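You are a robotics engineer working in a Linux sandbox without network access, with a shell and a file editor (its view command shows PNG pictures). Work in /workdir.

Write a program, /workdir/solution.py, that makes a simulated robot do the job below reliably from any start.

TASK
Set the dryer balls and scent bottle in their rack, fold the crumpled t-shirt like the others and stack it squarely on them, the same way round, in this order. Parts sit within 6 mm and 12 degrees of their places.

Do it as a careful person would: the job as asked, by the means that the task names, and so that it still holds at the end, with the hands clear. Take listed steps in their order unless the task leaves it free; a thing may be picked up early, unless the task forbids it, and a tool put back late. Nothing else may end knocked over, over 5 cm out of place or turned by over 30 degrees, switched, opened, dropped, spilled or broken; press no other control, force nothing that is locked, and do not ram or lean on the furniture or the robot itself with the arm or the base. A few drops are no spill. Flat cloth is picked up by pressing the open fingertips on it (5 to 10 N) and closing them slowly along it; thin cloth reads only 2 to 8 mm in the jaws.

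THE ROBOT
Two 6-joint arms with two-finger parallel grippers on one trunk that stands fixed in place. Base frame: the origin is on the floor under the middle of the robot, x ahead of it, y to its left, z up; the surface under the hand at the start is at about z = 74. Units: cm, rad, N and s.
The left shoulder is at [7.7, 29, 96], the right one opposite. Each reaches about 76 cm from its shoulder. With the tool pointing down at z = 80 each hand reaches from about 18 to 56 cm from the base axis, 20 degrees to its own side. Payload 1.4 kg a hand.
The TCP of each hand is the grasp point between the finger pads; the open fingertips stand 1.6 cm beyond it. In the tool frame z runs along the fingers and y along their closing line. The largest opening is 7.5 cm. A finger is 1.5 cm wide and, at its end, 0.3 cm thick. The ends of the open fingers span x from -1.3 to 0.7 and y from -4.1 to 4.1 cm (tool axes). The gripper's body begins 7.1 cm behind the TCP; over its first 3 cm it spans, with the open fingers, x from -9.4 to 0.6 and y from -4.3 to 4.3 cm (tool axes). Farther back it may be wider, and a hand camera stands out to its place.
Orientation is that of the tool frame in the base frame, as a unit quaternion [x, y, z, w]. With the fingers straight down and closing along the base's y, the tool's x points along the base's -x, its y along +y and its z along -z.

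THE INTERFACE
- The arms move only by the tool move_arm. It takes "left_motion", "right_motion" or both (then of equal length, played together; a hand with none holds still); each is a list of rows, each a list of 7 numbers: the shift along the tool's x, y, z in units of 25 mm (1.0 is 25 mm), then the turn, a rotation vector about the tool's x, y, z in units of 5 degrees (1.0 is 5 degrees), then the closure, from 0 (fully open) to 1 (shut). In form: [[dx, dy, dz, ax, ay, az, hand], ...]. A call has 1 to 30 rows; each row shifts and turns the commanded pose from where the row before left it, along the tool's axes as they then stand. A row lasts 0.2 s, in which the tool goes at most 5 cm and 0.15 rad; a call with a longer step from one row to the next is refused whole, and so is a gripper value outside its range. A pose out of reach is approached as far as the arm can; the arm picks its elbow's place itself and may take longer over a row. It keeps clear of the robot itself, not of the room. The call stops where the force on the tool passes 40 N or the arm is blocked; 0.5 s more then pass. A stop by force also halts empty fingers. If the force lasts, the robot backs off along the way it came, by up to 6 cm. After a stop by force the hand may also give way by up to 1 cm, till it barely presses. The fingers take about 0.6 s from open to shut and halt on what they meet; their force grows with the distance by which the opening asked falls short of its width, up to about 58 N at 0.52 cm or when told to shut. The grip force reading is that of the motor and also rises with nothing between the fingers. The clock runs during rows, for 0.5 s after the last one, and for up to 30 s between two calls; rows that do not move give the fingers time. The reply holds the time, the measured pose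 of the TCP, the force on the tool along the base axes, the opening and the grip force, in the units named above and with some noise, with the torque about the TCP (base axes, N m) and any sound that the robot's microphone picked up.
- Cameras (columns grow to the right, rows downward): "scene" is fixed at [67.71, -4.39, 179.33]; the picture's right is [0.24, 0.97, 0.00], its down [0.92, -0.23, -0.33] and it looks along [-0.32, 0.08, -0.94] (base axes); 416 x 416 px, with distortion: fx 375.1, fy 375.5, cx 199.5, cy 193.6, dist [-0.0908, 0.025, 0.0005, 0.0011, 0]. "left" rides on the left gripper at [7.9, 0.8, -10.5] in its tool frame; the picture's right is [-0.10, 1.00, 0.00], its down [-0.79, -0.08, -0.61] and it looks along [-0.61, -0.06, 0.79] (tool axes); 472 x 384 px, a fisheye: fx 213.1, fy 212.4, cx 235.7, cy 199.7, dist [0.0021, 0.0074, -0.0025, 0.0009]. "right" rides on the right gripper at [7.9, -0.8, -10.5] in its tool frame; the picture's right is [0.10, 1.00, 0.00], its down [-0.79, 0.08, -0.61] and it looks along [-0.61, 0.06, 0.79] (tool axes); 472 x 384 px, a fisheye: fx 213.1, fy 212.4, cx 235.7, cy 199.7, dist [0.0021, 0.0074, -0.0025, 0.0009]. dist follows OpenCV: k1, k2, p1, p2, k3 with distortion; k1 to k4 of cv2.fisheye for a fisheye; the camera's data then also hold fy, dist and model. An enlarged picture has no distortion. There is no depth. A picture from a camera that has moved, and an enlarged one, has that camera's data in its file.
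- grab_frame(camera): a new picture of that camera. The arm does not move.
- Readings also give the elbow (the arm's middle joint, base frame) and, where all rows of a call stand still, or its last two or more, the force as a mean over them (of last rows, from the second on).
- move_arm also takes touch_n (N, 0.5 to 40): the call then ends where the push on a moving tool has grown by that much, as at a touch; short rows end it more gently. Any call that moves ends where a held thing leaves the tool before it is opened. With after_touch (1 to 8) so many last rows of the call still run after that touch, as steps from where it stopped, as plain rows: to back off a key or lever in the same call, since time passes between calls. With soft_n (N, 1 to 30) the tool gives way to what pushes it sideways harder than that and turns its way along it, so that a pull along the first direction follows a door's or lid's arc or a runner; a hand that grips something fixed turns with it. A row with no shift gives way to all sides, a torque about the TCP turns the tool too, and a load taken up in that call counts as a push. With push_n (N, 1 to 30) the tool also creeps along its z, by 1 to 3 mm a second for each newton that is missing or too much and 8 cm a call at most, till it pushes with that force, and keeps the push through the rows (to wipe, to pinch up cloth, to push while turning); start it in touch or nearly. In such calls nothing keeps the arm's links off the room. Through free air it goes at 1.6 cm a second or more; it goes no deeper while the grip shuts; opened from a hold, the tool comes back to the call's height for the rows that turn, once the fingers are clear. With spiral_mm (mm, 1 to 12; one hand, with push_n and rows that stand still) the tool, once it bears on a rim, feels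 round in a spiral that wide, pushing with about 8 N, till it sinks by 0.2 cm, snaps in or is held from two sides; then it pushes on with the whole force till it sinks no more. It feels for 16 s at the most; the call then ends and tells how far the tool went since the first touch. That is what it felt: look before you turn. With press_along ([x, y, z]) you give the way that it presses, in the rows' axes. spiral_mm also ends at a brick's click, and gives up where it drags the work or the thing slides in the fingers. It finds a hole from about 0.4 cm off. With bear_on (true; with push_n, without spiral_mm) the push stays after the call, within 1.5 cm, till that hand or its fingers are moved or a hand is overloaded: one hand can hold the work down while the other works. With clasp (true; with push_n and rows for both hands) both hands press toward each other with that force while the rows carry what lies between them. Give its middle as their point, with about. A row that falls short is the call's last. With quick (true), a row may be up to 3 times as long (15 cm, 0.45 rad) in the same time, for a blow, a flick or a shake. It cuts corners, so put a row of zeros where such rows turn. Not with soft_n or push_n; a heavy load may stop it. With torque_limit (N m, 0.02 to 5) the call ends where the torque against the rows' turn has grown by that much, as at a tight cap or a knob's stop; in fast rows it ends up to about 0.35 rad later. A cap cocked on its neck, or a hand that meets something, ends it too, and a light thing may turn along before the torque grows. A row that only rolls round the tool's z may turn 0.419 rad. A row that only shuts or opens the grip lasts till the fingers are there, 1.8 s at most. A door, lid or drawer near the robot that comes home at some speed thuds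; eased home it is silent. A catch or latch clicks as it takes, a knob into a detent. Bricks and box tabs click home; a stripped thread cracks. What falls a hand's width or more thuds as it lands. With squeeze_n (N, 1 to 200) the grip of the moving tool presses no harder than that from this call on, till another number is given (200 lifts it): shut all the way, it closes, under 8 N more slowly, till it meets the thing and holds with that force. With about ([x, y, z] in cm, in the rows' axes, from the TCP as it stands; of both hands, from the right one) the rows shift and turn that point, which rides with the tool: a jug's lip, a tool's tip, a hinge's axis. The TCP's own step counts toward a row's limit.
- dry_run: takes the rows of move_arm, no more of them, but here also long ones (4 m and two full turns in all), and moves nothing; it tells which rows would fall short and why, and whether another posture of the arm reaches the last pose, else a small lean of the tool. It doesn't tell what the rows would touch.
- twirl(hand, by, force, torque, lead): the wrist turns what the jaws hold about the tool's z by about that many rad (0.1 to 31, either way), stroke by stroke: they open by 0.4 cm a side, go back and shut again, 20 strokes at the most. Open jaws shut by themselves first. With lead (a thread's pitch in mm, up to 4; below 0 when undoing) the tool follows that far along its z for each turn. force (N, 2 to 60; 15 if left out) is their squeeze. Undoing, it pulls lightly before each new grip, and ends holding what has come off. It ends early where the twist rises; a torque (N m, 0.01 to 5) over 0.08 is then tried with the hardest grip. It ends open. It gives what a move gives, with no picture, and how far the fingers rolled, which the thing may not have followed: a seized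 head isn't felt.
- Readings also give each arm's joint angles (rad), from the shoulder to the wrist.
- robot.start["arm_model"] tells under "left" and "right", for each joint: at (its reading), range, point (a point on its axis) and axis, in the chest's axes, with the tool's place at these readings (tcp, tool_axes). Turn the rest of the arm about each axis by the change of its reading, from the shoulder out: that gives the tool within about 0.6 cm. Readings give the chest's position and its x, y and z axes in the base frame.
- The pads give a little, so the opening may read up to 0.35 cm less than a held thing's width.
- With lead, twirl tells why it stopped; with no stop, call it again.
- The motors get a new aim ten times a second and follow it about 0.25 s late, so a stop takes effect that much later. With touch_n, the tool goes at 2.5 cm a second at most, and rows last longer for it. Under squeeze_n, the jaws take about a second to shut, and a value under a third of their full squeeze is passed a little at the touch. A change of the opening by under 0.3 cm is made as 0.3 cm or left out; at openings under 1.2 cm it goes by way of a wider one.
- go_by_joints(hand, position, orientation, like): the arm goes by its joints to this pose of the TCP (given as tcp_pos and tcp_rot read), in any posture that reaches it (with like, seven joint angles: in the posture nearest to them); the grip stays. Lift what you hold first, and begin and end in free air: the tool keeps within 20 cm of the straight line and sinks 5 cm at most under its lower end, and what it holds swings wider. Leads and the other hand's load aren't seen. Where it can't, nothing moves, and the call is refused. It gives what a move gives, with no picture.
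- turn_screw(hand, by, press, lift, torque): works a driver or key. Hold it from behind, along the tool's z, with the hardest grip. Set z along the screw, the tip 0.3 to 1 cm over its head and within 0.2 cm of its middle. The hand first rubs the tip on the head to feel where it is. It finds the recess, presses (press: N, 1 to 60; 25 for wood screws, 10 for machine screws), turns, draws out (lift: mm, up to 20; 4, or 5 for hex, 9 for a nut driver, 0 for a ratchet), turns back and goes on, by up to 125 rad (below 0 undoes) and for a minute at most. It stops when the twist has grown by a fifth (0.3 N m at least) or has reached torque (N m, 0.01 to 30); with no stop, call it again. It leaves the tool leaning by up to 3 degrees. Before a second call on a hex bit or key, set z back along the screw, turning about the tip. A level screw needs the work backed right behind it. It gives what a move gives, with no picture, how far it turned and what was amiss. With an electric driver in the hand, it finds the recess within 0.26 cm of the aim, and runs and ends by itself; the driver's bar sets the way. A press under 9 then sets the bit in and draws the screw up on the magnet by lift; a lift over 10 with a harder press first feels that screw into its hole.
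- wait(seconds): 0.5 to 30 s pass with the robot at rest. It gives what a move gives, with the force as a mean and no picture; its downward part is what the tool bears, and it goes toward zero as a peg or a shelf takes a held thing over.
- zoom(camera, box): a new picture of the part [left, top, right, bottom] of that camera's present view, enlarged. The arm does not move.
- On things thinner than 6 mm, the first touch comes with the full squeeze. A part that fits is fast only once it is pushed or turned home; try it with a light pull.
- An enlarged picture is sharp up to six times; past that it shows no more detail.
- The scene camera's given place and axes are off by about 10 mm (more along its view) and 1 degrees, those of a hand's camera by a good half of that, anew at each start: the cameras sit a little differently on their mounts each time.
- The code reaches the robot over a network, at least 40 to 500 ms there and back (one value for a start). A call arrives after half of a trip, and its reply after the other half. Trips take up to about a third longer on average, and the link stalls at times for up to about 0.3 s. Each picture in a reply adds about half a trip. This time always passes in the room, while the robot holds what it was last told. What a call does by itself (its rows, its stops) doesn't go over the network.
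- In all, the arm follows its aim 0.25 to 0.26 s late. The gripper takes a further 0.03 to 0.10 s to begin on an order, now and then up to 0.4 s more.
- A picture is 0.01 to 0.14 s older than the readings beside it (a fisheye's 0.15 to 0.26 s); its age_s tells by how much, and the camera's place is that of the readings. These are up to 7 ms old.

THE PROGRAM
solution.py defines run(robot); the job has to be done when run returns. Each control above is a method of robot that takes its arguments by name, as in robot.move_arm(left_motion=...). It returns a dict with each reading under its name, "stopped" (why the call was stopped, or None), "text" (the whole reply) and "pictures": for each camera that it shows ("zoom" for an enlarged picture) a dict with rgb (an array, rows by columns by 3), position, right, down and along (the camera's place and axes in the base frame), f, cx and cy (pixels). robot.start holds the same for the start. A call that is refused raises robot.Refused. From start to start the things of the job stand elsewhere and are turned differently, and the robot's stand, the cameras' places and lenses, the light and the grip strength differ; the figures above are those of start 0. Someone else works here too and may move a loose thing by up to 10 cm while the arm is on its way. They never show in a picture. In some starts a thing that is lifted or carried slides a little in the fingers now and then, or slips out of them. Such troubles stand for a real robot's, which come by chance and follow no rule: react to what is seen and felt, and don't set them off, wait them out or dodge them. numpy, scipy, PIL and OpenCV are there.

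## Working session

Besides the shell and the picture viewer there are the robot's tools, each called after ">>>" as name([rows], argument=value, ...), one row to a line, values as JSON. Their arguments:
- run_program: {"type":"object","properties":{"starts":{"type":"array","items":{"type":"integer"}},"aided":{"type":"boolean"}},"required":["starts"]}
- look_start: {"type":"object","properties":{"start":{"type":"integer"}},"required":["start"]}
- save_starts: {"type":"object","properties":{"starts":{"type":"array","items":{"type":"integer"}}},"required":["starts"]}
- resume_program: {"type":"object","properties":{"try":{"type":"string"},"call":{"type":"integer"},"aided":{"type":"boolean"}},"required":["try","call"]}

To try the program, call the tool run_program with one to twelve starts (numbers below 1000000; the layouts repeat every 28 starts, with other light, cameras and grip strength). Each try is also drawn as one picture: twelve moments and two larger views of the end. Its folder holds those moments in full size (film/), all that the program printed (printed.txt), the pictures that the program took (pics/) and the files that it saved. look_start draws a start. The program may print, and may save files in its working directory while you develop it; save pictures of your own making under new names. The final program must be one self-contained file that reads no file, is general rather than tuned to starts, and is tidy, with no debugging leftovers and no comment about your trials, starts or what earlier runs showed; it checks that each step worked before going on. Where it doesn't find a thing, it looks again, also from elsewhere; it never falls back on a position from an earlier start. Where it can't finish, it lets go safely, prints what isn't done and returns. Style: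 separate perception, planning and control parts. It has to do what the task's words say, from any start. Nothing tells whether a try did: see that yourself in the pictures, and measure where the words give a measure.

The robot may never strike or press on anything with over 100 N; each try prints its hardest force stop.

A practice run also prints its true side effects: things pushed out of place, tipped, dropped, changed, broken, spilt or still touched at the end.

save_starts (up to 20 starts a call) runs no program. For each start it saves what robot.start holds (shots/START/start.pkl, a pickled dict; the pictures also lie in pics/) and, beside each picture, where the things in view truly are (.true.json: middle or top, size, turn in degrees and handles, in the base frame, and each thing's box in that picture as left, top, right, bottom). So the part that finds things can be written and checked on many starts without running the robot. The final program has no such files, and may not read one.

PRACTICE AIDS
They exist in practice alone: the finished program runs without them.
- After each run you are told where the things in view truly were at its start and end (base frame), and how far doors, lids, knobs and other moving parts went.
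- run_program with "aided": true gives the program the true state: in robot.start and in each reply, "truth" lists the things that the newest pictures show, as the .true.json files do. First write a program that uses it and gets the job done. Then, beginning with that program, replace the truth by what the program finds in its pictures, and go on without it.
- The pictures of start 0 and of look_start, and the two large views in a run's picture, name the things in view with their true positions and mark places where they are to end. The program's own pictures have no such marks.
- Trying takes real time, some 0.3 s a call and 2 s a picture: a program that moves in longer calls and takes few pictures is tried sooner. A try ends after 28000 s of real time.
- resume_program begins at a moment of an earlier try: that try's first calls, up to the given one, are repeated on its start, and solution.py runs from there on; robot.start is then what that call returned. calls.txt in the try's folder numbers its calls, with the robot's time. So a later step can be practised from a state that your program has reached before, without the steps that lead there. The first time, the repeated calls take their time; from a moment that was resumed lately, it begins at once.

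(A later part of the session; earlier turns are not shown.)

```bash
cd /workdir; cat src/h_fold.py
```

```text
CLOTH_FORCE, CLOTH_THICKNESS = 40.0, 0.1
HEM_WIDTH, SHOULDER_WIDTH, WIDEST_STRIP, FOLDED_LENGTH = 16.8, 17.2, 20.6, 22.3
ROUNDS = 7
HEAP_AREA, HEAP_DIRECTIONS = 450.0, (125.0, 192.0)


class ClothHands:
    """Pinches cloth that the scene camera has shown, carries it and lets it go."""

    def __init__(self, place):
        self.place, self.arms, self.eyes = place, place.arms, place.eyes
        self.offsets, self.held, self.caution = {hand: [] for hand in SIDE}, {}, 0.6

    def offset(self, hand, point):
        """By how much the arm's readings differ from the scene camera's view near a point, as learned at the pinches."""
        known = self.offsets[hand] + [(point + (60.0, 0.0, 0.0), np.zeros(3))]
        weights = [0.7 ** (len(known) - k) / (length((point - spot)[:2]) + 2.0) ** 3 for k, (spot, _) in enumerate(known)]
        return np.average([offset for _, offset in known], axis=0, weights=weights)

    def plan(self, options, waypoints):
        """The score, the pinches and the paths of the best carry that the robot allows."""
        plans = plan_carries(options, waypoints, self.place.obstacles())
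        for margin, (score, pinches, paths) in itertools.product((self.caution + 0.7, self.caution), plans):
            read = {hand: [shifted(pose, self.offset(hand, pose.pos)) for pose in with_hops(hand, path)] for hand, path in paths.items()}
            if len(pinches) == 1 or self.arms.keep_apart(read, margin):
                if len(pinches) == 2: log('   gap %.1f margin %.1f' % (min(map(arm_gap, *read.values())), margin))  #D
                return score, pinches, paths
        return -math.inf, None, None

    def plan_alone(self, options, waypoints):
        """The pinch of the hand that follows the waypoints better."""
        return max((self.plan({hand: options[hand]}, {hand: waypoints}) for hand in options), key=first)[1]

    def sight(self, hand, shirt, spot):
        """Where a spot of the shirt lies in the arm's readings, told by the shirt's rim in the picture from above."""
        view, guess = self.eyes.hand(hand), self.offset(hand, spot) * (1, 1, 0)
        rim = shirt.rim[length(shirt.rim - spot[:2]) < 18.0]
        seen, turn, match = register(view, at(rim, CLOTH_Z) + guess, shirt.outward(rim), spot + guess,
                                     np.array([1.3, 1.3, 0.8, 0.06, 0.06, 0.05]), 0.5)
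        tip = view.tool.pos + view.tool.rot @ FINGERTIP
        log('   sight', hand, spot[:2], 'guess', guess, 'offset', tip + (seen - tip) @ turn - spot, '%.2f' % match)  #D
        if match < 0.55:
            raise Trouble("the shirt does not lie where it did")
        return tip + (seen - tip) @ turn

    def rehearse(self, shirt, paths, spots):
        """Takes the empty hands to where a carry will end, to learn how their readings differ there, and back."""
        above = {hand: raised(path[0], SAFE_Z - path[0].pos[2]) for hand, path in paths.items()}
        self.arms.travel(above)
        self.arms.move({hand: [raised(path[-1], 3.0)] for hand, path in paths.items()})
        for hand, spot in spots.items():
            with contextlib.suppress(Trouble):
                self.offsets[hand].append((spot, self.sight(hand, shirt, spot) - spot))
        self.arms.move({hand: [pose] for hand, pose in above.items()})

    def miss(self, hand, shirt, pinch):
        """The way along the table from the fingertips, which bear on it, to the spot that they are to pinch."""
        view = self.eyes.hand(hand)
        tip = view.tool.pos + view.tool.rot @ fingertip(pinch.pose.rot)
        distances = length(shirt.rim - pinch.spot[:2])
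        rim = shirt.rim[distances < distances.min() + 5.0]
        seen, _, match = register(view, tip + at(rim - pinch.spot[:2], 0.3), shirt.outward(rim), tip,
                                  np.array([0.9, 0.9, 0.15, 0.04, 0.04, 0.05]), 1.0)
        log('   miss', hand, seen - tip, '%.2f' % match, 'z %.1f' % tip[2])  #D
        return (seen - tip) * (1, 1, 0) * (match > 0.5)

    def tip(self, hand, pinch):
        pose = self.arms.pose(hand)
        return pose.pos + pose.rot @ fingertip(pinch.pose.rot)

    def touch(self, shirt, pinches, aims):
        """Brings the fingertips down on their spots. Mends the aims, which are in the arms' readings, where they miss."""
        arms, hands = self.arms, list(aims)
        for last_try in (False, False, True):
            above = {hand: arms.pose(hand).pos - self.tip(hand, pinches[hand]) + aims[hand] + 2.0 * UP for hand in hands}
            arms.shift({hand: above[hand] - arms.pose(hand).pos for hand in hands})
            arms.settle(above, 0.35, 2, (1, 1, 0))
            arms.press(hands, 2.0)
            for hand in hands[:]:
                miss, tip, spot = self.miss(hand, shirt, pinches[hand]), self.tip(hand, pinches[hand]), pinches[hand].spot
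                self.offsets[hand].append((spot, tip + miss - 0.4 * UP - spot))
                aims[hand] = at(aims[hand] + miss, min(tip[2], aims[hand][2] + 0.5))
                if length(miss) < 0.8 or last_try:
                    hands.remove(hand)
            if not hands:
                return
            self.hover(hands)

    def hover(self, hands):
        self.arms.shift({hand: (4.3 + self.arms.lag(hand)) * UP for hand in hands})

    def pinch(self, shirt, pinches, opening=3.5):
        arms = self.arms
        if not pinches:
            raise Trouble("the hands cannot reach the shirt")
        arms.park([hand for hand in SIDE if hand not in pinches])
        arms.plan_opening(pinches, opening)
        log('  pinch', {h: (p.spot[:2], int(p.yaw), p.tilt, round(float(p.score), 1)) for h, p in pinches.items()})  #D
        arms.travel({hand: shifted(pinch.pose, self.offset(hand, pinch.spot) + 4.0 * UP) for hand, pinch in pinches.items()})
        aims = {hand: self.sight(hand, shirt, pinch.spot) for hand, pinch in pinches.items()}
        self.held = dict(pinches)
        for wider in (0.5, 1.2, None):
            self.touch(shirt, pinches, aims)
            arms.shut(aims, CLOTH_FORCE)
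            log('   shut', [arms.opening(h) for h in aims])  #D
            aims = {hand: aim for hand, aim in aims.items() if arms.opening(hand) < CLOTH_THICKNESS}
            if not aims or not wider:
                break
            self.hover(aims)
            arms.plan_opening(aims, opening + wider)
            arms.move({hand: [Pose(arms.aim[hand].pos, pinches[hand].dip @ arms.aim[hand].rot)] for hand in aims})
        self.check()

    def check(self):
        for hand in self.held:
            if self.arms.opening(hand) < CLOTH_THICKNESS:
                raise Trouble(f"the {hand} hand holds no cloth")

    def carry(self, waypoints, step=3.0, settle=False):
        paths = {}
        for hand, pinch in self.held.items():
            ahead = [Waypoint(point + self.offset(hand, point), turn, lean) for point, turn, lean in waypoints[hand]]
            paths[hand] = follow(hand, pinch, ahead, np.zeros((0, 4)), NEEDED_EASINGS)[0]
            if paths[hand] is None:
                raise Trouble(f"the {hand} arm cannot carry the shirt there")
        self.arms.move(paths, step)
        if settle:
            self.arms.settle({hand: path[-1].pos for hand, path in paths.items()}, 0.45, 1, (1, 1, 0))
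        log('   carried', {h: (self.arms.pose(h).pos - p[-1].pos, self.arms.opening(h)) for h, p in paths.items()})  #D
        self.check()

    def release(self, onward=(0.0, 0.0), opening=2.7):
        """Lets go and rises; moving onward meanwhile lays the pinched edge down."""
        hands, self.held = list(self.held), {}
        if hands:
            self.arms.set_opening(hands, opening)
            self.arms.shift({hand: at(onward, 5.0) for hand in hands})

    def put_down(self, spot):
        """Ends a carry that went wrong: brings the cloth down near a free spot if it hangs high, and lets go."""
        if self.arms.unsure == set(SIDE):
            self.caution = min(self.caution + 0.4, 1.8)
        middle = np.mean([self.arms.aim[hand].pos for hand in self.held] or [np.zeros(3)], axis=0)
        try:
            if middle[2] > 90.0:
                self.arms.shift({hand: at(spot, 85.0) - middle for hand in self.held})
        except Trouble as trouble:
            print(f"Putting the shirt down: {trouble}.")
        try:
            self.release()
        except Trouble as trouble:
            print(f"Letting the shirt go: {trouble}.")


class Folding:
    """Spreads the shirt, folds it and stacks it on the pile."""

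    def __init__(self, place):
        self.place, self.arms, self.eyes, self.hands = place, place.arms, place.eyes, ClothHands(place)
        self.site = self.frame = None
        self.chance, self.leeway = np.random.default_rng(0), 0.0

    def run(self):
        """Gives what is left undone. A fold that does not come out neat is shaken out and made again."""
        place = self.place
        place.cloth = np.zeros((0, 2))
        place.find_pile()
        self.site = Site(place.table, place.rack, place.pile, self.eyes.scene())
        for count in range(ROUNDS):
            try:
                self.spread(count == 0)
                self.fold_sides()
                self.attempt("Folding the shirt in half", self.fold_in_half)
                self.attempt("Stacking the shirt", self.stack)
                return []
            except Spoiled as reason:
                print(f"Folding the shirt anew: {reason}.")
                self.leeway += 0.1
        return ["the shirt is not folded and stacked"]

    def recover(self, name, trouble):
        print(f"{name}: {trouble}.")
        self.hands.put_down(self.site.middle)

    def attempt(self, name, step, *arguments):
        for _ in range(3):
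            try:
                return step(*arguments)
            except Trouble as trouble:
                self.recover(name, trouble)
        raise Spoiled(name.lower() + " did not work")

    def edge_options(self, hand, shirt, near, inside, slack=20):
        """The pinches that take the shirt's rim near a place, so far inside it."""
        rim = shirt.nearest(near)
        outward = shirt.outward(rim)
        return pinch_options(hand, at(rim - inside * outward, TABLE_Z), angle_of(outward), slack, self.place.obstacles())

    # Spreading

    def spread(self, heaped):
        """Lays the shirt out flat and face down, with the collar toward the robot."""
        lays = []
        for count in range(20):
            mark('spread', self)  #D
            try:
                shirt = self.place.look_at_shirt()
                collar, body, misfit = find_neck(shirt)
                if collar and not shirt.face_up and misfit < 0.23 + 0.03 * len(lays):
                    self.frame = body_frame(shirt, collar)
                    if self.site.suits(self.frame) and lies_flat(shirt, self.frame, 0.9 + 0.04 * count):
                        return
                after = last(lays or [None])
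                if len(lays) < 4 and collar and misfit < (0.27 if after == "shoulders" else 0.36):
                    lays.append("shoulders")
                    if self.lay_by_shoulders(shirt, collar):
                        continue
                if len(lays) < 4 and body and after != "hem":
                    lays.append("hem")
                    if self.lay_by_hem(shirt, body):
                        continue
                lays = []
                if heaped and count < 3 and shirt.area < HEAP_AREA:
                    self.open_heap(shirt)
                elif not any(self.shake_out(shirt, pair) for pair in corner_pairs(shirt, body, self.chance)):
                    self.fetch(shirt)
            except Trouble as trouble:
                self.recover("Spreading the shirt", trouble)
        raise Spoiled("it could not be spread out")

    def open_heap(self, shirt):
        """Shakes a heap out by its corners on the near side. If the hands cannot take both, draws the left one out first."""
        corners = shirt.corners()
        pair = corners[[(corners @ unit(direction)).argmax() for direction in HEAP_DIRECTIONS]]
        if not self.shake_out(shirt, pair) and not any(self.tug(shirt, pair[0], 8.0 * unit(way)) for way in (100, 130, 70)):
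            raise Trouble("the hands cannot reach the heap")

    def fetch(self, shirt):
        """Drags a shirt that two hands cannot take toward the middle of the free table."""
        way = self.site.middle - shirt.centre + self.chance.normal(0.0, 3.0, 2)
        corners = sorted(shirt.corners(), key=lambda corner: -corner @ way)
        if not any(self.tug(shirt, corner, way * (1.0 + 6.0 / length(way))) for corner in corners):
            raise Trouble("the hands cannot reach the shirt")

    def tug(self, shirt, corner, way):
        """Draws a corner along the table with either hand. Gives whether the arms can do so."""
        waypoints = [Waypoint(at(corner + share * way, TABLE_Z + 2.0), 0.0, None) for share in (0.1, 0.5, 1.0)]
        pinches = self.hands.plan_alone({hand: self.edge_options(hand, shirt, corner, 0.9, 50) for hand in SIDE}, waypoints)
        if pinches:
            log('  tug', way)  #D
            self.hands.pinch(shirt, pinches, 3.0)
            self.hands.carry({hand: waypoints for hand in pinches})
            self.hands.release(way / length(way), 3.0)
        return bool(pinches)

    def plan_lay(self, options, goals, lay, width=None):
        """The pinches and the goal of the first lay that the arms can make."""
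        if all(options.values()):
            start, apart = bar_frame({hand: options[hand][0].spot for hand in SIDE})
            for goal in goals * int(abs(wrap(start.heading)) < 115):
                stations = hoist_stations(start, goal, lay) + lay_stations(goal, lay)
                widths = [apart] * len(HOIST) + [max(apart, width or apart)] * len(lay)
                waypoints = {hand: [bar_waypoints([station], wide, start.heading)[hand][0] for station, wide in zip(stations, widths)]
                             for hand in SIDE}
                pinches = self.hands.plan(options, waypoints)[1]
                if pinches:
                    return pinches, goal
        return None, None

    def shake_out(self, shirt, pair):
        """Lifts the shirt by two corners, draws them apart and lays it down away from the robot. Gives whether the arms can do so."""
        hands = self.hands
        options = {hand: self.edge_options(hand, shirt, corner, 0.9, 50) for hand, corner in zip(SIDE, pair)}
        pinches, goal = self.plan_lay(options, self.site.for_shaking[:2], LAY_AWAY, SHAKE_WIDTH)
        if pinches is None:
            return False
        hands.pinch(shirt, pinches, 3.0)
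        start, width = bar_frame({hand: pinch.spot for hand, pinch in pinches.items()})
        hoist = hoist_stations(start, goal, LAY_AWAY)
        hands.carry(bar_waypoints(hoist, width, start.heading), 4.0)
        while width < SHAKE_WIDTH:
            before, step = self.span(), min(7.0, SHAKE_WIDTH - width)
            hands.carry(bar_waypoints(hoist[-1:], width + step, start.heading))
            if self.span() - before < step - 2.2:
                width = self.span() - 1.0
                log('   taut at', width)  #D
                break
            width += step
        hands.carry(bar_waypoints(lay_stations(goal, LAY_AWAY), width, start.heading), 4.0)
        hands.release(opening=3.0)
        return True

    def span(self):
        return length(self.arms.pose("left").pos - self.arms.pose("right").pos)

    def lay_by_shoulders(self, shirt, collar):
        """Lays the shirt down by its shoulders, which leaves it face down. Gives whether the arms can do so."""
        options = {hand: self.edge_options(hand, shirt, spot, 0.5, 30) for hand, spot in zip(SIDE, body_spots(shirt, collar, 3.4, SHOULDER_GRIP))}
        log('  shoulder lay')  #D
        return self.lay_toward(shirt, options, LAY_TOWARD)

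    def lay_by_hem(self, shirt, body):
        """Lays the shirt down by its hem, which draws out a collar that is tucked under. Gives whether the arms can do so."""
        log('  hem lay')  #D
        for ahead, lay in ((45.0, LAY_FARTHER_TOWARD), (36.5, LAY_FARTHER_TOWARD), (36.5, LAY_TOWARD), (32.0, LAY_TOWARD)):
            options = {hand: self.edge_options(hand, shirt, spot, 0.9, 50) for hand, spot in zip(SIDE, body_spots(shirt, body, ahead, 18.0))}
            if self.lay_toward(shirt, options, lay):
                return True
        return False

    def lay_toward(self, shirt, options, lay):
        """Lifts the shirt and lays it down toward the robot, so that it trails flat behind the hands."""
        hands = self.hands
        pinches, goal = self.plan_lay(options, self.site.for_folding, lay)
        if pinches is None:
            return False
        hands.pinch(shirt, pinches)
        start, width = bar_frame({hand: pinch.spot for hand, pinch in pinches.items()})
        hands.carry(bar_waypoints(hoist_stations(start, goal, lay), width + 0.3, start.heading), 4.0)
        hands.carry(bar_waypoints(lay_stations(goal, lay), width + 0.3, start.heading))
        hands.release(-3.0 * unit(goal.heading), 3.0)
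        return True

    # Folding

    def look(self):
        shirt = self.place.look_at_shirt()
        self.frame = follow_neck(shirt, self.frame)
        log('strip', self.frame.origin, *np.array([shirt.sides(self.frame, a) for a in (5, 11, 17, 23, 29, 35, 41)]).T, ts())  #D
        ahead = self.frame.local(shirt.rim)[:, 0]
        if abs(ahead.min()) > 3.5 or abs(ahead.max() - SHIRT_LENGTH - 1.5) > 4.0:
            raise Spoiled("it does not lie stretched out")
        return shirt

    def fold_flap(self, shirt, grip, side, width, stations, lift, drop):
        """Turns the cloth at a place over, so that the shirt gets this width at the stations along its axis.

        The hand stops short, and goes on by what the scene camera shows of the crease. Gives whether a hand can do so."""
        frame, hands = self.frame, self.hands
        other = np.mean([abs(shirt.sides(frame, ahead)[int(side < 0)]) for ahead in stations])
        crease = side * (width / 2 + np.clip(width / 2 - other, -0.7, 0.7) * (other < width / 2 + 2.5))
        held = np.array([grip[0], 2 * crease - grip[1] + 1.5 * side])
        waypoints = flap_waypoints(frame.world(grip), frame.world(held), lift, drop)
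        height = waypoints[-1].point[2]
        options = {hand: pinch_options(hand, at(frame.world(grip), TABLE_Z), frame.heading + 90 * side, 30, self.place.obstacles())
                   for hand in SIDE}
        pinches = hands.plan_alone(options, waypoints + [Waypoint(at(frame.world(held - (0.0, 3.0 * side)), height), 0.0, None)])
        if pinches is None:
            return False
        hands.pinch(shirt, pinches)
        for _ in range(4):
            hands.carry({hand: waypoints for hand in pinches}, 2.0, settle=True)
            view = self.eyes.zoom(frame.world((np.mean(stations), crease)), 16.0)
            points = find_crease(view, frame, stations, side)
            log('   crease %.1f' % crease, 'held', held, points[:, 0].astype(int), points[:, 1])  #D
            pull = crease_pull(points, held, crease) if len(points) else np.array([0.0, 2 * crease - grip[1] - held[1]])
            if abs(pull[0]) < 1.2 and pull[1] * side > -0.6:
                break
            held = np.clip(held + pull, (grip[0] - 5.0, -9.0), (grip[0] + 3.0, 9.0))
            waypoints = [Waypoint(at(frame.world(held), height), 0.0, None)]
        hands.release(-1.0 * side * frame.axes[1])
        return True

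    def fold_hem_corner(self, side):
        shirt = self.look()
        for ahead in shirt.end(self.frame, side * 12.0) - np.array([5.5, 7.5, 9.5]):
            grip = (ahead, shirt.sides(self.frame, ahead)[int(side > 0)] - side)
            if self.fold_flap(shirt, grip, side, HEM_WIDTH, ahead + np.arange(-3.0, 3.1, 1.5), 4.5, 1.2):
                return
        raise Trouble("the hands cannot reach the hem")

    def fold_sleeve(self, side):
        shirt = self.look()
        rim = self.frame.local(shirt.rim)
        outermost = rim[side * rim[:, 1] > (side * rim[:, 1]).max() - 1.0].mean(axis=0)
        if not self.fold_flap(shirt, outermost - (0.0, 0.6 * side), side, SHOULDER_WIDTH, np.arange(6.0, 21.0, 2.0), 7.0, 1.5):
            raise Trouble("the hands cannot reach the sleeve")

    def tidy_strip(self):
        """Folds in what still sticks out at the sides. Gives the strip."""
        for last_look in (False, False, False, True):
            shirt = self.look()
            self.frame = body_frame(shirt, self.frame)
            rim = self.frame.local(shirt.rim)
            log('   width %.1f %.1f' % (rim[:, 1].min(), rim[:, 1].max()))  #D
            if np.ptp(rim[:, 1]) < WIDEST_STRIP + self.leeway:
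                return shirt
            side = np.sign(rim[np.abs(rim[:, 1]).argmax(), 1])
            tip = rim[side * rim[:, 1] > (side * rim[:, 1]).max() - 0.5]
            tip = tip[len(tip) // 2] - (0.0, 0.6 * side)
            stations = np.clip(tip[0], 8.0, SHIRT_LENGTH - 4.0) + np.arange(-3.0, 3.1, 1.5)
            if last_look or not self.fold_flap(shirt, tip, side, SHOULDER_WIDTH, stations, 4.5, 1.5):
                raise Spoiled("it is too wide")

    def fold_sides(self):
        mark('sides', self)  #D
        for step, side in itertools.product((self.fold_hem_corner, self.fold_sleeve), (1, -1)):
            self.attempt("Folding a side in", step, side)

    def fold_in_half(self):
        """Lifts the neck, which draws the hem nearer, and lays it just beyond the hem."""
        mark('half', self)  #D
        hands, shirt, frame = self.hands, self.tidy_strip(), self.frame
        strip = np.mean([shirt.end(frame, across) for across in (-6.0, 0.0, 6.0)])
        backward = Frame(frame.origin, frame.heading + 180)
        spots = {hand: at(frame.world((0.5 - shirt.end(backward, -side * NECK_GRIP), side * NECK_GRIP)), TABLE_Z)
                 for hand, side in SIDE.items()}
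        options = {hand: pinch_options(hand, spots[hand], backward.heading - 10 * side, 20, self.place.obstacles())
                   for hand, side in SIDE.items()}
        waypoints = neck_waypoints(frame, NECK_LIFT + half_fold_stations(strip - 12.0))
        _, pinches, paths = hands.plan(options, waypoints)
        log('   half', frame.origin, '%.1f strip %.1f' % (frame.heading, strip), spots)  #D
        if pinches:
            hands.rehearse(shirt, paths, {hand: at(waypoints[hand][-1].point, TABLE_Z) for hand in SIDE})
        hands.pinch(shirt, pinches)
        hands.carry(neck_waypoints(frame, NECK_LIFT))
        middle = frame.world((22.0, 0.0))
        lying = find_shirt(self.eyes.zoom(middle, 24.0), middle, 26.0, self.place.pile)
        if lying is None:
            raise Trouble("the hem is not seen")
        hem = np.mean([lying.end(frame, across) for across in (-6.0, 0.0, 6.0)])
        aside = np.mean([lying.sides(frame, hem - back) for back in (3.0, 5.0, 7.0)])
        log('   hem %.1f aside %.1f' % (hem, aside), ts())  #D
        frame = Frame(frame.world((0.0, np.clip(aside, -2.0, 2.0))), frame.heading)
        beyond = np.clip(2 * FOLDED_LENGTH - strip - 3.0, 0.0, 2.5)
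        hands.carry(neck_waypoints(frame, half_fold_stations(hem + beyond)), settle=True)
        hands.release(2.0 * unit(frame.heading), 2.3)
        self.frame = Frame(frame.world((hem - 9.0, 0.0)), frame.heading)

    # Stacking

    def stack(self):
        mark('stack', self)  #D
        place, hands = self.place, self.hands
        shirt = place.look_at_shirt()
        package, size = find_package(shirt, self.frame.heading)
        faults = [fault for fault, excess in package_faults(shirt, package, size).items() if excess > self.leeway]
        log('package', package.origin, '%.1f' % package.heading, 'size', size, 'fill %.2f' % (shirt.area / size.prod()), ts())  #D
        if faults:
            raise Spoiled(", ".join(faults))
        place.look_at_pile(17.0)
        lookout_pose = self.arms.aim["right"]
        rim = package.local(shirt.rim)
        grip = rim[(rim @ (1.0, 1.0)).argmin()] + (1.5, 1.5)
        log('   grip', grip)  #D
        waypoints = {"right": square_drag(package, grip, place.pile)}
        options = pinch_options("right", at(package.world(grip), TABLE_Z), package.heading + angle_of(grip), 10, place.obstacles())
        self.eyes.zoom(place.pile.origin, 19.0)  #D
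        hands.pinch(shirt, hands.plan({"right": options}, waypoints)[1], 4.5)
        hands.offsets["right"].append((at(place.pile.origin, TABLE_Z), np.zeros(3)))
        hands.carry(waypoints, settle=True)
        self.arms.shift({"right": -1.0 * UP})
        self.eyes.zoom(place.pile.origin, 19.0); log('held', te())  #D
        hands.release(opening=3.7)
        mark('stacked', self)  #D
        self.arms.travel({"right": lookout_pose})
        self.eyes.hand("right"); log('over', te())  #D
        self.arms.park()
        self.eyes.zoom(place.pile.origin, 19.0); log('end', te())  #D
```

```bash
cd /workdir; cat src/e_plan_cloth.py; cat src/f_control.py
```

```text
PINCH_TILTS = (0, 12, -12, 24, -24, 31, -31, 38, -38, 44)
PLANNED_EASINGS = easings(range(-20, 101, 4), (0, 12, 24), (0.0,))
NEEDED_EASINGS = easings(range(-20, 101, 4), (0, 12, 24, 36), (0.0, 1.5, -1.5, 3.0, -3.0, 5.0, -5.0))
DIP = 5.0
HANG_Z = 116.0
HOIST = ((84.0, 0.1, 0.03), (94.0, 0.45, 0.15), (104.0, 0.8, 0.3), (113.0, 1.0, 0.45), (HANG_Z, 1.0, 0.6), (HANG_Z, 1.0, 1.0))
LAY_AWAY = ((-35.0, 110.5, 0), (-20.0, 88.5, 0), (-8.0, 79.7, 0), (0.0, 77.8, 0))
LAY_TOWARD = ((43.5, 112.0, 0), (34.5, 100.0, 0), (24.0, 90.0, 20), (11.5, 80.0, 25), (3.0, 75.5, 25))
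LAY_FARTHER_TOWARD = LAY_TOWARD + ((-1.0, 75.5, 10),)
NECK_LIFT = [(2.3, 79.0, 0.0), (0.5, 86.0, 0.3), (-0.5, 93.0, 0.3)]
SHAKE_WIDTH, SHOULDER_GRIP, NECK_GRIP = 35.0, 11.5, 7.2
CORNER_PULL = np.array([0.6, -0.8])
TRAIL, LAST_LEG, EDGE_TURN = 9.0, 20.0, 8.0

Pinch = namedtuple("Pinch", "score spot pose yaw tilt dip")
Waypoint = namedtuple("Waypoint", "point turn lean")


def fingertip(rot):
    """The point between the fingertips (tool axes) that meets the table first."""
    return FINGERTIP - (np.clip(5 * rot[2, 0], -1.0, 1.0), 0.0, 0.0)


def pinch_options(hand, spot, outward, slack, obstacles, dip=DIP):
    """The ways for a hand to pinch cloth at a spot, closing along the direction outward, give or take slack.

    The outer finger dips, so that it gets under the cloth's edge."""
    out, options = at(unit(bearing(hand, spot)), 0.0), []
    for side, turn, tilt in itertools.product((-90, 90), range(-slack, slack + 1, 10), PINCH_TILTS):
        yaw = outward + side + turn
        rot = attitude(yaw, tilt * unit(yaw) - dip * unit(outward + turn))
        pose = Pose(spot - rot @ fingertip(rot), rot)
        if all(reachable(hand, shifted(pose, shift)) for shift in (0.7 * out - 2 * UP, 4 * UP - out, 4 * UP)):
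            room = min(clearance(pose, 4.0, obstacles), 1.0)
            ease = 0.00035 * tilt ** 2 + 0.06 * max(0, tilt - 38) + 0.0006 * turn ** 2 + 0.001 * abs(wrap(yaw - bearing(hand, spot)))
            options += [Pinch(room - ease, spot, pose, yaw, tilt, turn_about(at(0.07 * unit(outward + turn + 90), 0.0)))] * int(room > -1.0)
    return options


def follow(hand, pinch, waypoints, obstacles, ways=PLANNED_EASINGS):
    """The poses that lead the pinched cloth through the waypoints, or None, and the mean strain of their easing.

    A waypoint without a lean keeps the tilt of the pinch; a lean that cannot be had is lessened."""
    found = []
    for point, turn, lean in waypoints:
        yaw = pinch.yaw + turn
        lean = pinch.tilt * unit(yaw) if lean is None else lean
        leans = [lean] + [0.5 * lean, 0.0 * lean] * bool(lean.any())
        poses = ((strain + 15.0 * k, pose) for k, lean in enumerate(leans)
                 for strain, pose in eased(hand, point, yaw, lean, fingertip(pinch.pose.rot), ways))
        found.append(next(((strain, pose) for strain, pose in poses
                           if reachable(hand, pose, 0.05) and clearance(pose, 0.0, obstacles) > 0.5), None))
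        if found[-1] is None:
            return None, math.inf
    return list(map(last, found)), np.mean(list(map(first, found)))


def carries(hand, options, waypoints, obstacles):
    """Scores, pinches and paths for the best of a hand's pinches with which it can follow its waypoints."""
    found = []
    for pinch in sorted(options, key=first, reverse=True)[:70]:
        poses, strain = follow(hand, pinch, waypoints, obstacles - (0.0, 0.0, 0.0, 1.0))
        if poses:
            found.append((pinch.score - 0.01 * strain, pinch, [pinch.pose] + poses))
    return found


def with_hops(hand, path):
    """A path that begins with each hand rising in its turn, as one does to pinch anew."""
    return [raised(path[0], 5.0 * (hand == rising)) for rising in SIDE] + path


def plan_carries(options, waypoints, obstacles, count=6):
    """The best choices of a pinch for each hand, as scores, pinches and paths. Two arms had better keep apart."""
    hands = list(options)
    found = [carries(hand, options[hand], waypoints[hand], obstacles) for hand in hands] if all(options.values()) else [[]]
    if not all(found):
        return []
    scores = sum(np.ix_(*(list(map(first, choices)) for choices in found)))
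    if len(hands) == 2:
        a, b = (np.array([[np.column_stack(arm_balls(hand, pose, HAND_CORNERS)) for pose in with_hops(hand, path)] for _, _, path in choices])
                for hand, choices in zip(hands, found))
        gaps = np.array([(length(one[:, :, None, :3] - b[:, :, None, :, :3]) - one[:, :, None, 3] - b[:, :, None, :, 3])
                         .min(axis=(1, 2, 3)) for one in a])
        scores = scores + 0.3 * np.minimum(gaps, 4.5) + 0.05 * np.minimum(gaps, 8.0)
    best = zip(*np.unravel_index(np.argsort(-scores, axis=None)[:3 * count:3], scores.shape))
    return [(scores[index], *({hand: choices[k][part] for hand, choices, k in zip(hands, found, index)} for part in (1, 2)))
            for index in best]


def bar_frame(spots):
    """The frame between two pinched spots, with the left hand's on its left, and their distance."""
    way = (spots["left"] - spots["right"])[:2]
    return Frame((spots["left"] + spots["right"]) / 2, angle_of(way) - 90), length(way)


def bar_waypoints(stations, width, heading):
    """Both hands' waypoints for stations of frame, height and lean, from pinches made with the bar at this heading.

    On a short bar the hands lean apart."""
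    splay = np.interp(width, (24.0, 32.0), (20.0, 0.0))
    return {hand: [Waypoint(at(frame.world((0.0, side * width / 2)), z), wrap(frame.heading - heading), (lean, -side * splay) @ frame.axes)
                   for frame, z, lean in stations] for hand, side in SIDE.items()}


def hoist_stations(start, goal, lay):
    """Stations that lift the bar from its start to where a lay into the goal frame begins."""
    way, turn = goal.world((lay[0][0], 0.0)) - start.origin, wrap(goal.heading - start.heading)
    return [(Frame(start.origin + moved * way, start.heading + turned * turn), z, 0) for z, turned, moved in HOIST]


def lay_stations(goal, lay):
    return [(Frame(goal.world((ahead, 0.0)), goal.heading), z, lean) for ahead, z, lean in lay]


def body_spots(shirt, body, ahead, across):
    """The places of the rim nearest to a point of the body and to its mirror image.

    The first is on the side that the left hand takes to lay the shirt face down."""
    face = -1.0 if shirt.face_up else 1.0
    return [shirt.nearest(body.world((ahead, side * across))) for side in (face, -face)]


def corner_pairs(shirt, body, chance):
    """Pairs of corners for the left and the right hand to shake the shirt out by, the most promising first.

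    A shirt whose body is known is best taken by one side."""
    sides = zip(body_spots(shirt, body, 45.0, 18.0), body_spots(shirt, body, 14.0, 26.0)) if body else []
    pairs = [side[::order] for side in sides for order in (1, -1)]
    corners = sorted(shirt.corners(), key=lambda corner: angle_of(corner - shirt.centre))
    others = [(skip + chance.uniform(0.0, 1.2) + 0.02 * (corner + corners[k - skip])[0], corner, corners[k - skip])
              for skip in (1, 2) for k, corner in enumerate(corners) if skip < len(corners)]
    pairs += [sorted(pair, key=last, reverse=True) for _, *pair in sorted(others, key=first)]
    return [pair for pair in pairs if 10.0 < length(pair[0] - pair[1]) < 42.0]


def flap_waypoints(start, end, lift, drop):
    """An arc that turns a flap over and ends by drop above the cloth."""
    lift = min(lift, 0.42 * length(end - start))
    return [Waypoint(at(start + (end - start) * (1 - math.cos(math.pi * share)) / 2,
                        TABLE_Z + 0.6 + lift * math.sin(math.pi * share) + drop * share), 0.0, None)
            for share in (0.2, 0.4, 0.6, 0.8, 1.0)]


def crease_pull(points, held, crease):
    """How to move the held edge of a flap so that its crease, now through the points, comes to lie at this distance from the axis."""
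    middle = points.mean(axis=0)
    ahead, across = (points - middle).T
    slope = ahead @ across / (ahead @ ahead + 40.0)
    now = middle[1] + slope * (held[0] - middle[0])
    return np.clip(1.7 * np.array([slope * (held[1] - now), crease - now]), (-2.5, -3.5), (2.5, 3.5))


def neck_waypoints(frame, stations):
    """Both hands' waypoints at the neck, for stations of distance along the shirt, height and share of the wrist's turn."""
    return {hand: [Waypoint(at(frame.world((ahead, side * (NECK_GRIP - 0.2))), z), 10.0 * side * share, None)
                   for ahead, z, share in stations] for hand, side in SIDE.items()}


def half_fold_stations(end):
    """The arc that carries the raised neck over the fold, down to so far along the shirt."""
    arc = [(end - 20.5 + 20.0 * math.sin(angle), 75.5 + 18.0 * math.cos(angle), 0.3 + 0.55 * math.sin(angle))
           for angle in np.radians([10, 30, 55, 75])]
    return arc + [(end, 76.0, 1.0)]


def drag_waypoints(package, grip, pile, direction):
    """A way that draws a folded shirt by a grip at its corner onto the pile. Its last leg comes from this direction of the pile's frame.

    The hand turns as the shirt trails behind it."""
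    goal = grip + CORNER_PULL
    x, y = goal + LAST_LEG * unit(direction)
    points = [at(package.world(grip), TABLE_Z + 2.0)]
    x0, y0 = pile.local(points[0])
    way = [(np.interp(across, (y + 4.0, max(y0, 30.0)), (x + 1.0, x0)), across, z)
           for across, z in ((24.0, 77.5), (16.0, 83.0), (y + 4.0, 86.5)) if across < y0 - 3.0]
    way += [(x, y, 87.0), (*(goal + 0.45 * LAST_LEG * unit(direction)), 84.0), (*goal, 80.0)]
    points += [at(pile.world(point[:2]), point[2]) for point in way]
    start = trail = package.heading + angle_of(grip)
    waypoints = [Waypoint(points[0], 0.0, np.zeros(2))]
        count = int(length(b - a) / 9.0) + 1
        for share in np.arange(1, count + 1) / count:
            for _ in range(10):
                trail += math.degrees(math.sin(math.radians(angle_of(b - a) - trail)) * length((b - a)[:2]) / (10 * count * TRAIL))
            waypoints.append(Waypoint(a + share * (b - a), trail - start, np.zeros(2)))
    return waypoints


def square_drag(package, grip, pile):
    """The way onto the pile at whose end the shirt lies square with it, though the pile's edge turns it a little."""
    ways = [drag_waypoints(package, grip, pile, direction) for direction in range(12, 50)]
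    log('   direction', 12 + np.argmin([abs(wrap(package.heading + way[-1].turn + EDGE_TURN - pile.heading)) for way in ways]))  #D
    return min(ways, key=lambda way: abs(wrap(package.heading + way[-1].turn + EDGE_TURN - pile.heading)))


class Site:
    """Chooses where on the table the shirt is laid: clear of the rack and the pile, in reach and in view."""

    def __init__(self, table, rack, pile, camera):
        self.table, self.rack, self.pile, self.camera = table, rack, pile, camera
        self.for_shaking, self.for_folding = self._best((46, 75), self._shaking_margins), self._best((20, 42), self._folding_margins)
        self.middle = self.for_shaking[0].world((-14.0, 0.0))

    def suits(self, frame):
        """Whether a flat shirt can be folded where it lies."""
        grid = [(*f.origin, f.heading) for f in (frame, self.for_folding[0])]
        here, best = self._scores(np.array(grid), self._folding_margins)
        log('   suits %.1f %.1f' % (here, best))  #D
        return here > min(best, 0.0) - 3.5

    @staticmethod
    def _scores(grid, margins):
        """The softened least margin of each frame in a grid of x, y and heading."""
        c, s = (wave(np.radians(grid[:, 2:])) for wave in (np.cos, np.sin))

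        def world(points):
            x, y = np.reshape(points, (-1, 2)).T
            return grid[:, None, :2] + np.stack([c * x - s * y, s * x + c * y], axis=-1)

        terms = np.array([term.min(axis=1) for term in margins(world)])
        return -1.5 * np.log(np.exp(-np.maximum(terms, -40) / 1.5).sum(axis=0)) - 0.015 * np.abs(grid[:, 2] - 5)

    def _best(self, x_range, margins):
        grid = np.moveaxis(np.mgrid[x_range[0]:x_range[1]:1.5, -48:20:1.5, -30:61:5], 0, -1).reshape(-1, 3)
        frames = []
        for index in np.argsort(-self._scores(grid, margins))[:600]:
            if len(frames) < 5 and all(length((grid[index] - (*f.origin, f.heading)) * (1, 1, 0.3)) > 3.0 for f in frames):
                if not frames: log('   site', grid[index], self._scores(grid[index:index + 1], margins))  #D
                frames.append(Frame(grid[index, :2], grid[index, 2]))
        return frames

    def _room(self, points):
        return np.minimum(self.rack.distance(points, RACK_SIZE), self.pile.distance(points, PILE_SIZE)) - 1.0

    def _in_view(self, points):
        pixels = self.camera.pixels(at(points, TABLE_Z))
        return 0.3 * np.minimum(pixels, self.camera.lit.shape[::-1] - pixels).min(axis=-1) + 3.0

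    def _shaking_margins(self, world):
        """For the frame in which a lay away from the robot ends."""
        cover = np.array([(x, y) for x in (-28, -19, -10, 0) for y in (-1, -0.5, 0, 0.5, 1)]) * (1, 21)
        cover[:5, 1] *= 0.55
        yield self._room(world(cover))
        yield self._in_view(world(cover))
        yield world([(-29, -8), (-29, 8)])[..., 0] - max(self.table.near + 1.0, 24.0)
        yield self.table.far - world(cover[-5:])[..., 0]
        for hand, side in SIDE.items():
            yield 67.5 - stretch(hand, world((0.0, side * SHAKE_WIDTH / 2)))
            yield world((LAY_AWAY[0][0], side * SHAKE_WIDTH / 2))[..., 0] - 25.0

    def _folding_margins(self, world):
        """For the frame of the flat shirt."""
        cover = np.vstack([spaced(SHIRT_OUTLINE, 4.0)[0], list(itertools.product((12, 22, 32), (-8, 0, 8)))])
        yield self._room(world(cover))
        yield self._in_view(world(cover[::2]))
        yield world([(2.0, -NECK_GRIP), (2.0, NECK_GRIP)])[..., 0] - max(self.table.near + 1.5, 26.0)
        yield self.table.far - world(cover[::2])[..., 0]
        for side in (1, -1):
            flap = world([(38.0, 15.0 * side), (38.0, 0.0)])
            yield np.max([((65.5, 69.5) - stretch(hand, flap)).min(axis=1, keepdims=True) for hand in SIDE], axis=0)
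        for hand, side in SIDE.items():
            yield 73.0 - stretch(hand, world((LAY_TOWARD[0][0], side * SHOULDER_GRIP)))
            yield 66.0 - stretch(hand, world([(31.0, side * NECK_GRIP), (2.0, side * NECK_GRIP)]))
# ----------------------------------------------------------------------------------------------
# Control
# ----------------------------------------------------------------------------------------------

FULL_OPENING = 7.5


class Arms:
    """Moves the hands. The rows of move_arm are relative, so it keeps track of the commanded poses."""

    def __init__(self, robot):
        self.robot, self.reading = robot, robot.start
        self.aim = {hand: self.pose(hand) for hand in SIDE}
        self.closure = {hand: 0.0 for hand in SIDE}
        self.unsure = set(SIDE)

    def pose(self, hand):
        return Pose(np.array(self.reading[hand + "_tcp_pos"]), Rotation.from_quat(self.reading[hand + "_tcp_rot"]).as_matrix())

    def opening(self, hand):
        return self.reading[hand + "_opening"]

    def load(self, hand):
        """The upward push on the hand, in N."""
        return self.reading[hand + "_ft_force"][2]

    def lag(self, hand):
        """How far the hand stays above its commanded height."""
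        return self.pose(hand).pos[2] - self.aim[hand].pos[2]

    def _motions(self, rows):
        return {hand + "_motion": [[*map(float, row), self.closure[hand]] for row in rows[hand]] for hand in rows}

    def keep_apart(self, paths, margin):
        """Whether the robot lets the two hands follow these paths together, even if each strays by margin toward the other."""
        steps = [dict(self.aim)]
        for leg in passage(self.aim, {hand: path[0] for hand, path in paths.items()}):
            steps += [{**steps[-1], **dict(zip(leg, row))} for row in list(zip(*leg.values()))[2:-1]]
        steps += [dict(zip(SIDE, drawn_together(left, right, margin))) for left, right in zip(paths["left"], paths["right"])]
        reply = self.robot.dry_run(**self._motions({hand: rows_between([step[hand] for step in steps])[:30] for hand in SIDE}))
        if "other arm" in reply["text"]: log('   dry', '%.1f' % min(map(arm_gap, *paths.values())), reply["text"][:100])  #D
        return "other arm" not in reply["text"]

    def _send(self, rows, **options):
        self.reading = self.robot.move_arm(**self._motions(rows), **options)
        if self.reading["stopped"]:
            log('   !! STOP', self.reading["stopped"], {h: self.pose(h).pos for h in rows})  #D
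            self.aim.update({hand: self.pose(hand) for hand in rows})
            self.unsure.update(rows)

    def _short_row(self):
        """The number of the row that fell short of its pose in the last call, or None."""
        notes = [value for name, value in self.reading.items() if "out of reach" in name]
        if notes: log('   !! SHORT', {k: v for k, v in self.reading.items() if "out of reach" in k}, {h: self.pose(h).pos for h in SIDE})  #D
        return min((int(number) for note in notes for number in re.findall(r"\d+", note)[:1]), default=None)

    def move(self, paths, step=4.5):
        """Leads the hands along their paths, in step with each other. A stiff joint may block an arm; it then starts anew."""
        tracks, hitches = weave(self.aim, paths, step), 0
        while min(map(len, tracks.values())) > 1:
            parts = {hand: track[:31] for hand, track in tracks.items()}
            self._send({hand: rows_between(part) for hand, part in parts.items()})
            stop = self.reading["stopped"]
            if stop and ("blocked" not in stop or hitches == 2):
                raise Trouble("the arm was " + stop.split(";")[0])
            if stop:
                if all(length(self.aim[hand].pos - paths[hand][-1].pos) < 1.5 for hand in paths):
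                    return
                row, hitches = int(re.findall(r"\d+", stop)[0]), hitches + 1
                tracks = weave(self.aim, {hand: track[row:] for hand, track in tracks.items()}, step)
                continue
            short = self._short_row()
            self.aim.update({hand: part[min(short or 30, len(part) - 1)] for hand, part in parts.items()})
            if short:
                self.unsure.update(parts)
                raise Trouble("the arm fell short of a pose")
            tracks = {hand: track[30:] for hand, track in tracks.items()}

    def shift(self, shifts, step=3.0):
        self.move({hand: [shifted(self.aim[hand], shift)] for hand, shift in shifts.items()}, step)

    def travel(self, goals, height=SAFE_Z):
        for paths in passage(self.aim, goals, height):
            self.move(paths)

    def settle(self, places, tolerance=0.3, tries=3, axes=(1, 1, 1)):
        """Moves the command on till the soft arms have truly brought their TCPs to the places."""
        for _ in range(tries):
            errors = {hand: (place - self.pose(hand).pos) * axes for hand, place in places.items()}
            errors = {hand: error for hand, error in errors.items() if length(error) > tolerance}
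            if errors:
                self.shift({hand: error * min(1.0, 4.0 / length(error)) for hand, error in errors.items()})

    def press(self, hands, height):
        """Lowers the hands, which have just come down to about this height over the table, till they bear on it.

        A far arm is softer, so it takes longer steps, and its hand would slide outward."""
        stretches = {hand: stretch(hand, self.aim[hand].pos) for hand in hands}
        inward = {hand: np.interp(far, (45.0, 66.0), (0.0, -0.8)) * unit(bearing(hand, self.aim[hand].pos))
                  for hand, far in stretches.items()}
        self.shift({hand: at(shift, -height - 0.3) for hand, shift in inward.items()}, 0.6)
        steps = {hand: np.interp(far, (40.0, 54.0), (0.7, 1.1)) for hand, far in stretches.items()}
        for n in range(5):
            before = {hand: self.pose(hand).pos[2] for hand in steps}
            self.shift({hand: -step * UP for hand, step in steps.items()}, 1.2)
            steps = {hand: step for hand, step in steps.items()
                     if before[hand] - self.pose(hand).pos[2] > 0.4 * step or self.lag(hand) < 1.4 * step}
            if not steps:
                break
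        log('   press', n, {h: 'lag %.1f F %.0f' % (self.lag(h), self.load(h)) for h in hands})  #D

    def plan_opening(self, hands, opening):
        """Has the fingers go to this opening with the next move."""
        self.closure.update({hand: round(1 - opening / FULL_OPENING, 3) for hand in hands})

    def set_opening(self, hands, opening, **options):
        self.plan_opening(hands, opening)
        self._send({hand: np.zeros((1, 6)) for hand in hands}, **options)

    def shut(self, hands, force):
        self.set_opening(hands, 0.0, squeeze_n=force)

    def let_go_gently(self):
        """Lowers whatever a hand holds till it touches something, and opens."""
        for hand in SIDE:
            if self.closure[hand] == 1:
                for _ in range(4):
                    track = [raised(self.aim[hand], -1.2 * row) for row in range(11)]
                    self.aim[hand] = track[-1]
                    self._send({hand: rows_between(track)}, touch_n=15.0)
                    if self.reading["stopped"] or self._short_row():
                        break
                self.set_opening([hand], self.opening(hand) + 2.0)

    def park(self, hands=tuple(SIDE)):
        """Takes the hands out of the way and out of the scene camera's view: together, or else one after the other."""
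        for group in (hands, *([hand] for hand in hands)):
            away = {hand: park_pose(hand) for hand in group if length(self.aim[hand].pos - park_pose(hand).pos) > 0.5}
            try:
                if away:
                    self.travel(away)
            except Trouble as trouble:
                print(f"Clearing the table: {trouble}.")
        for hand in self.unsure & set(hands):
            pose = park_pose(hand)
            try:
                self.reading = self.robot.go_by_joints(hand=hand, position=pose.pos.tolist(),
                                                       orientation=Rotation.from_matrix(pose.rot).as_quat().tolist(),
                                                       like=list(self.reading[hand + "_joint angles"]))
            except self.robot.Refused as refusal:
                print(f"Clearing the table: {refusal}.")
            else:
                self.aim[hand] = pose
                self.unsure.discard(hand)
```

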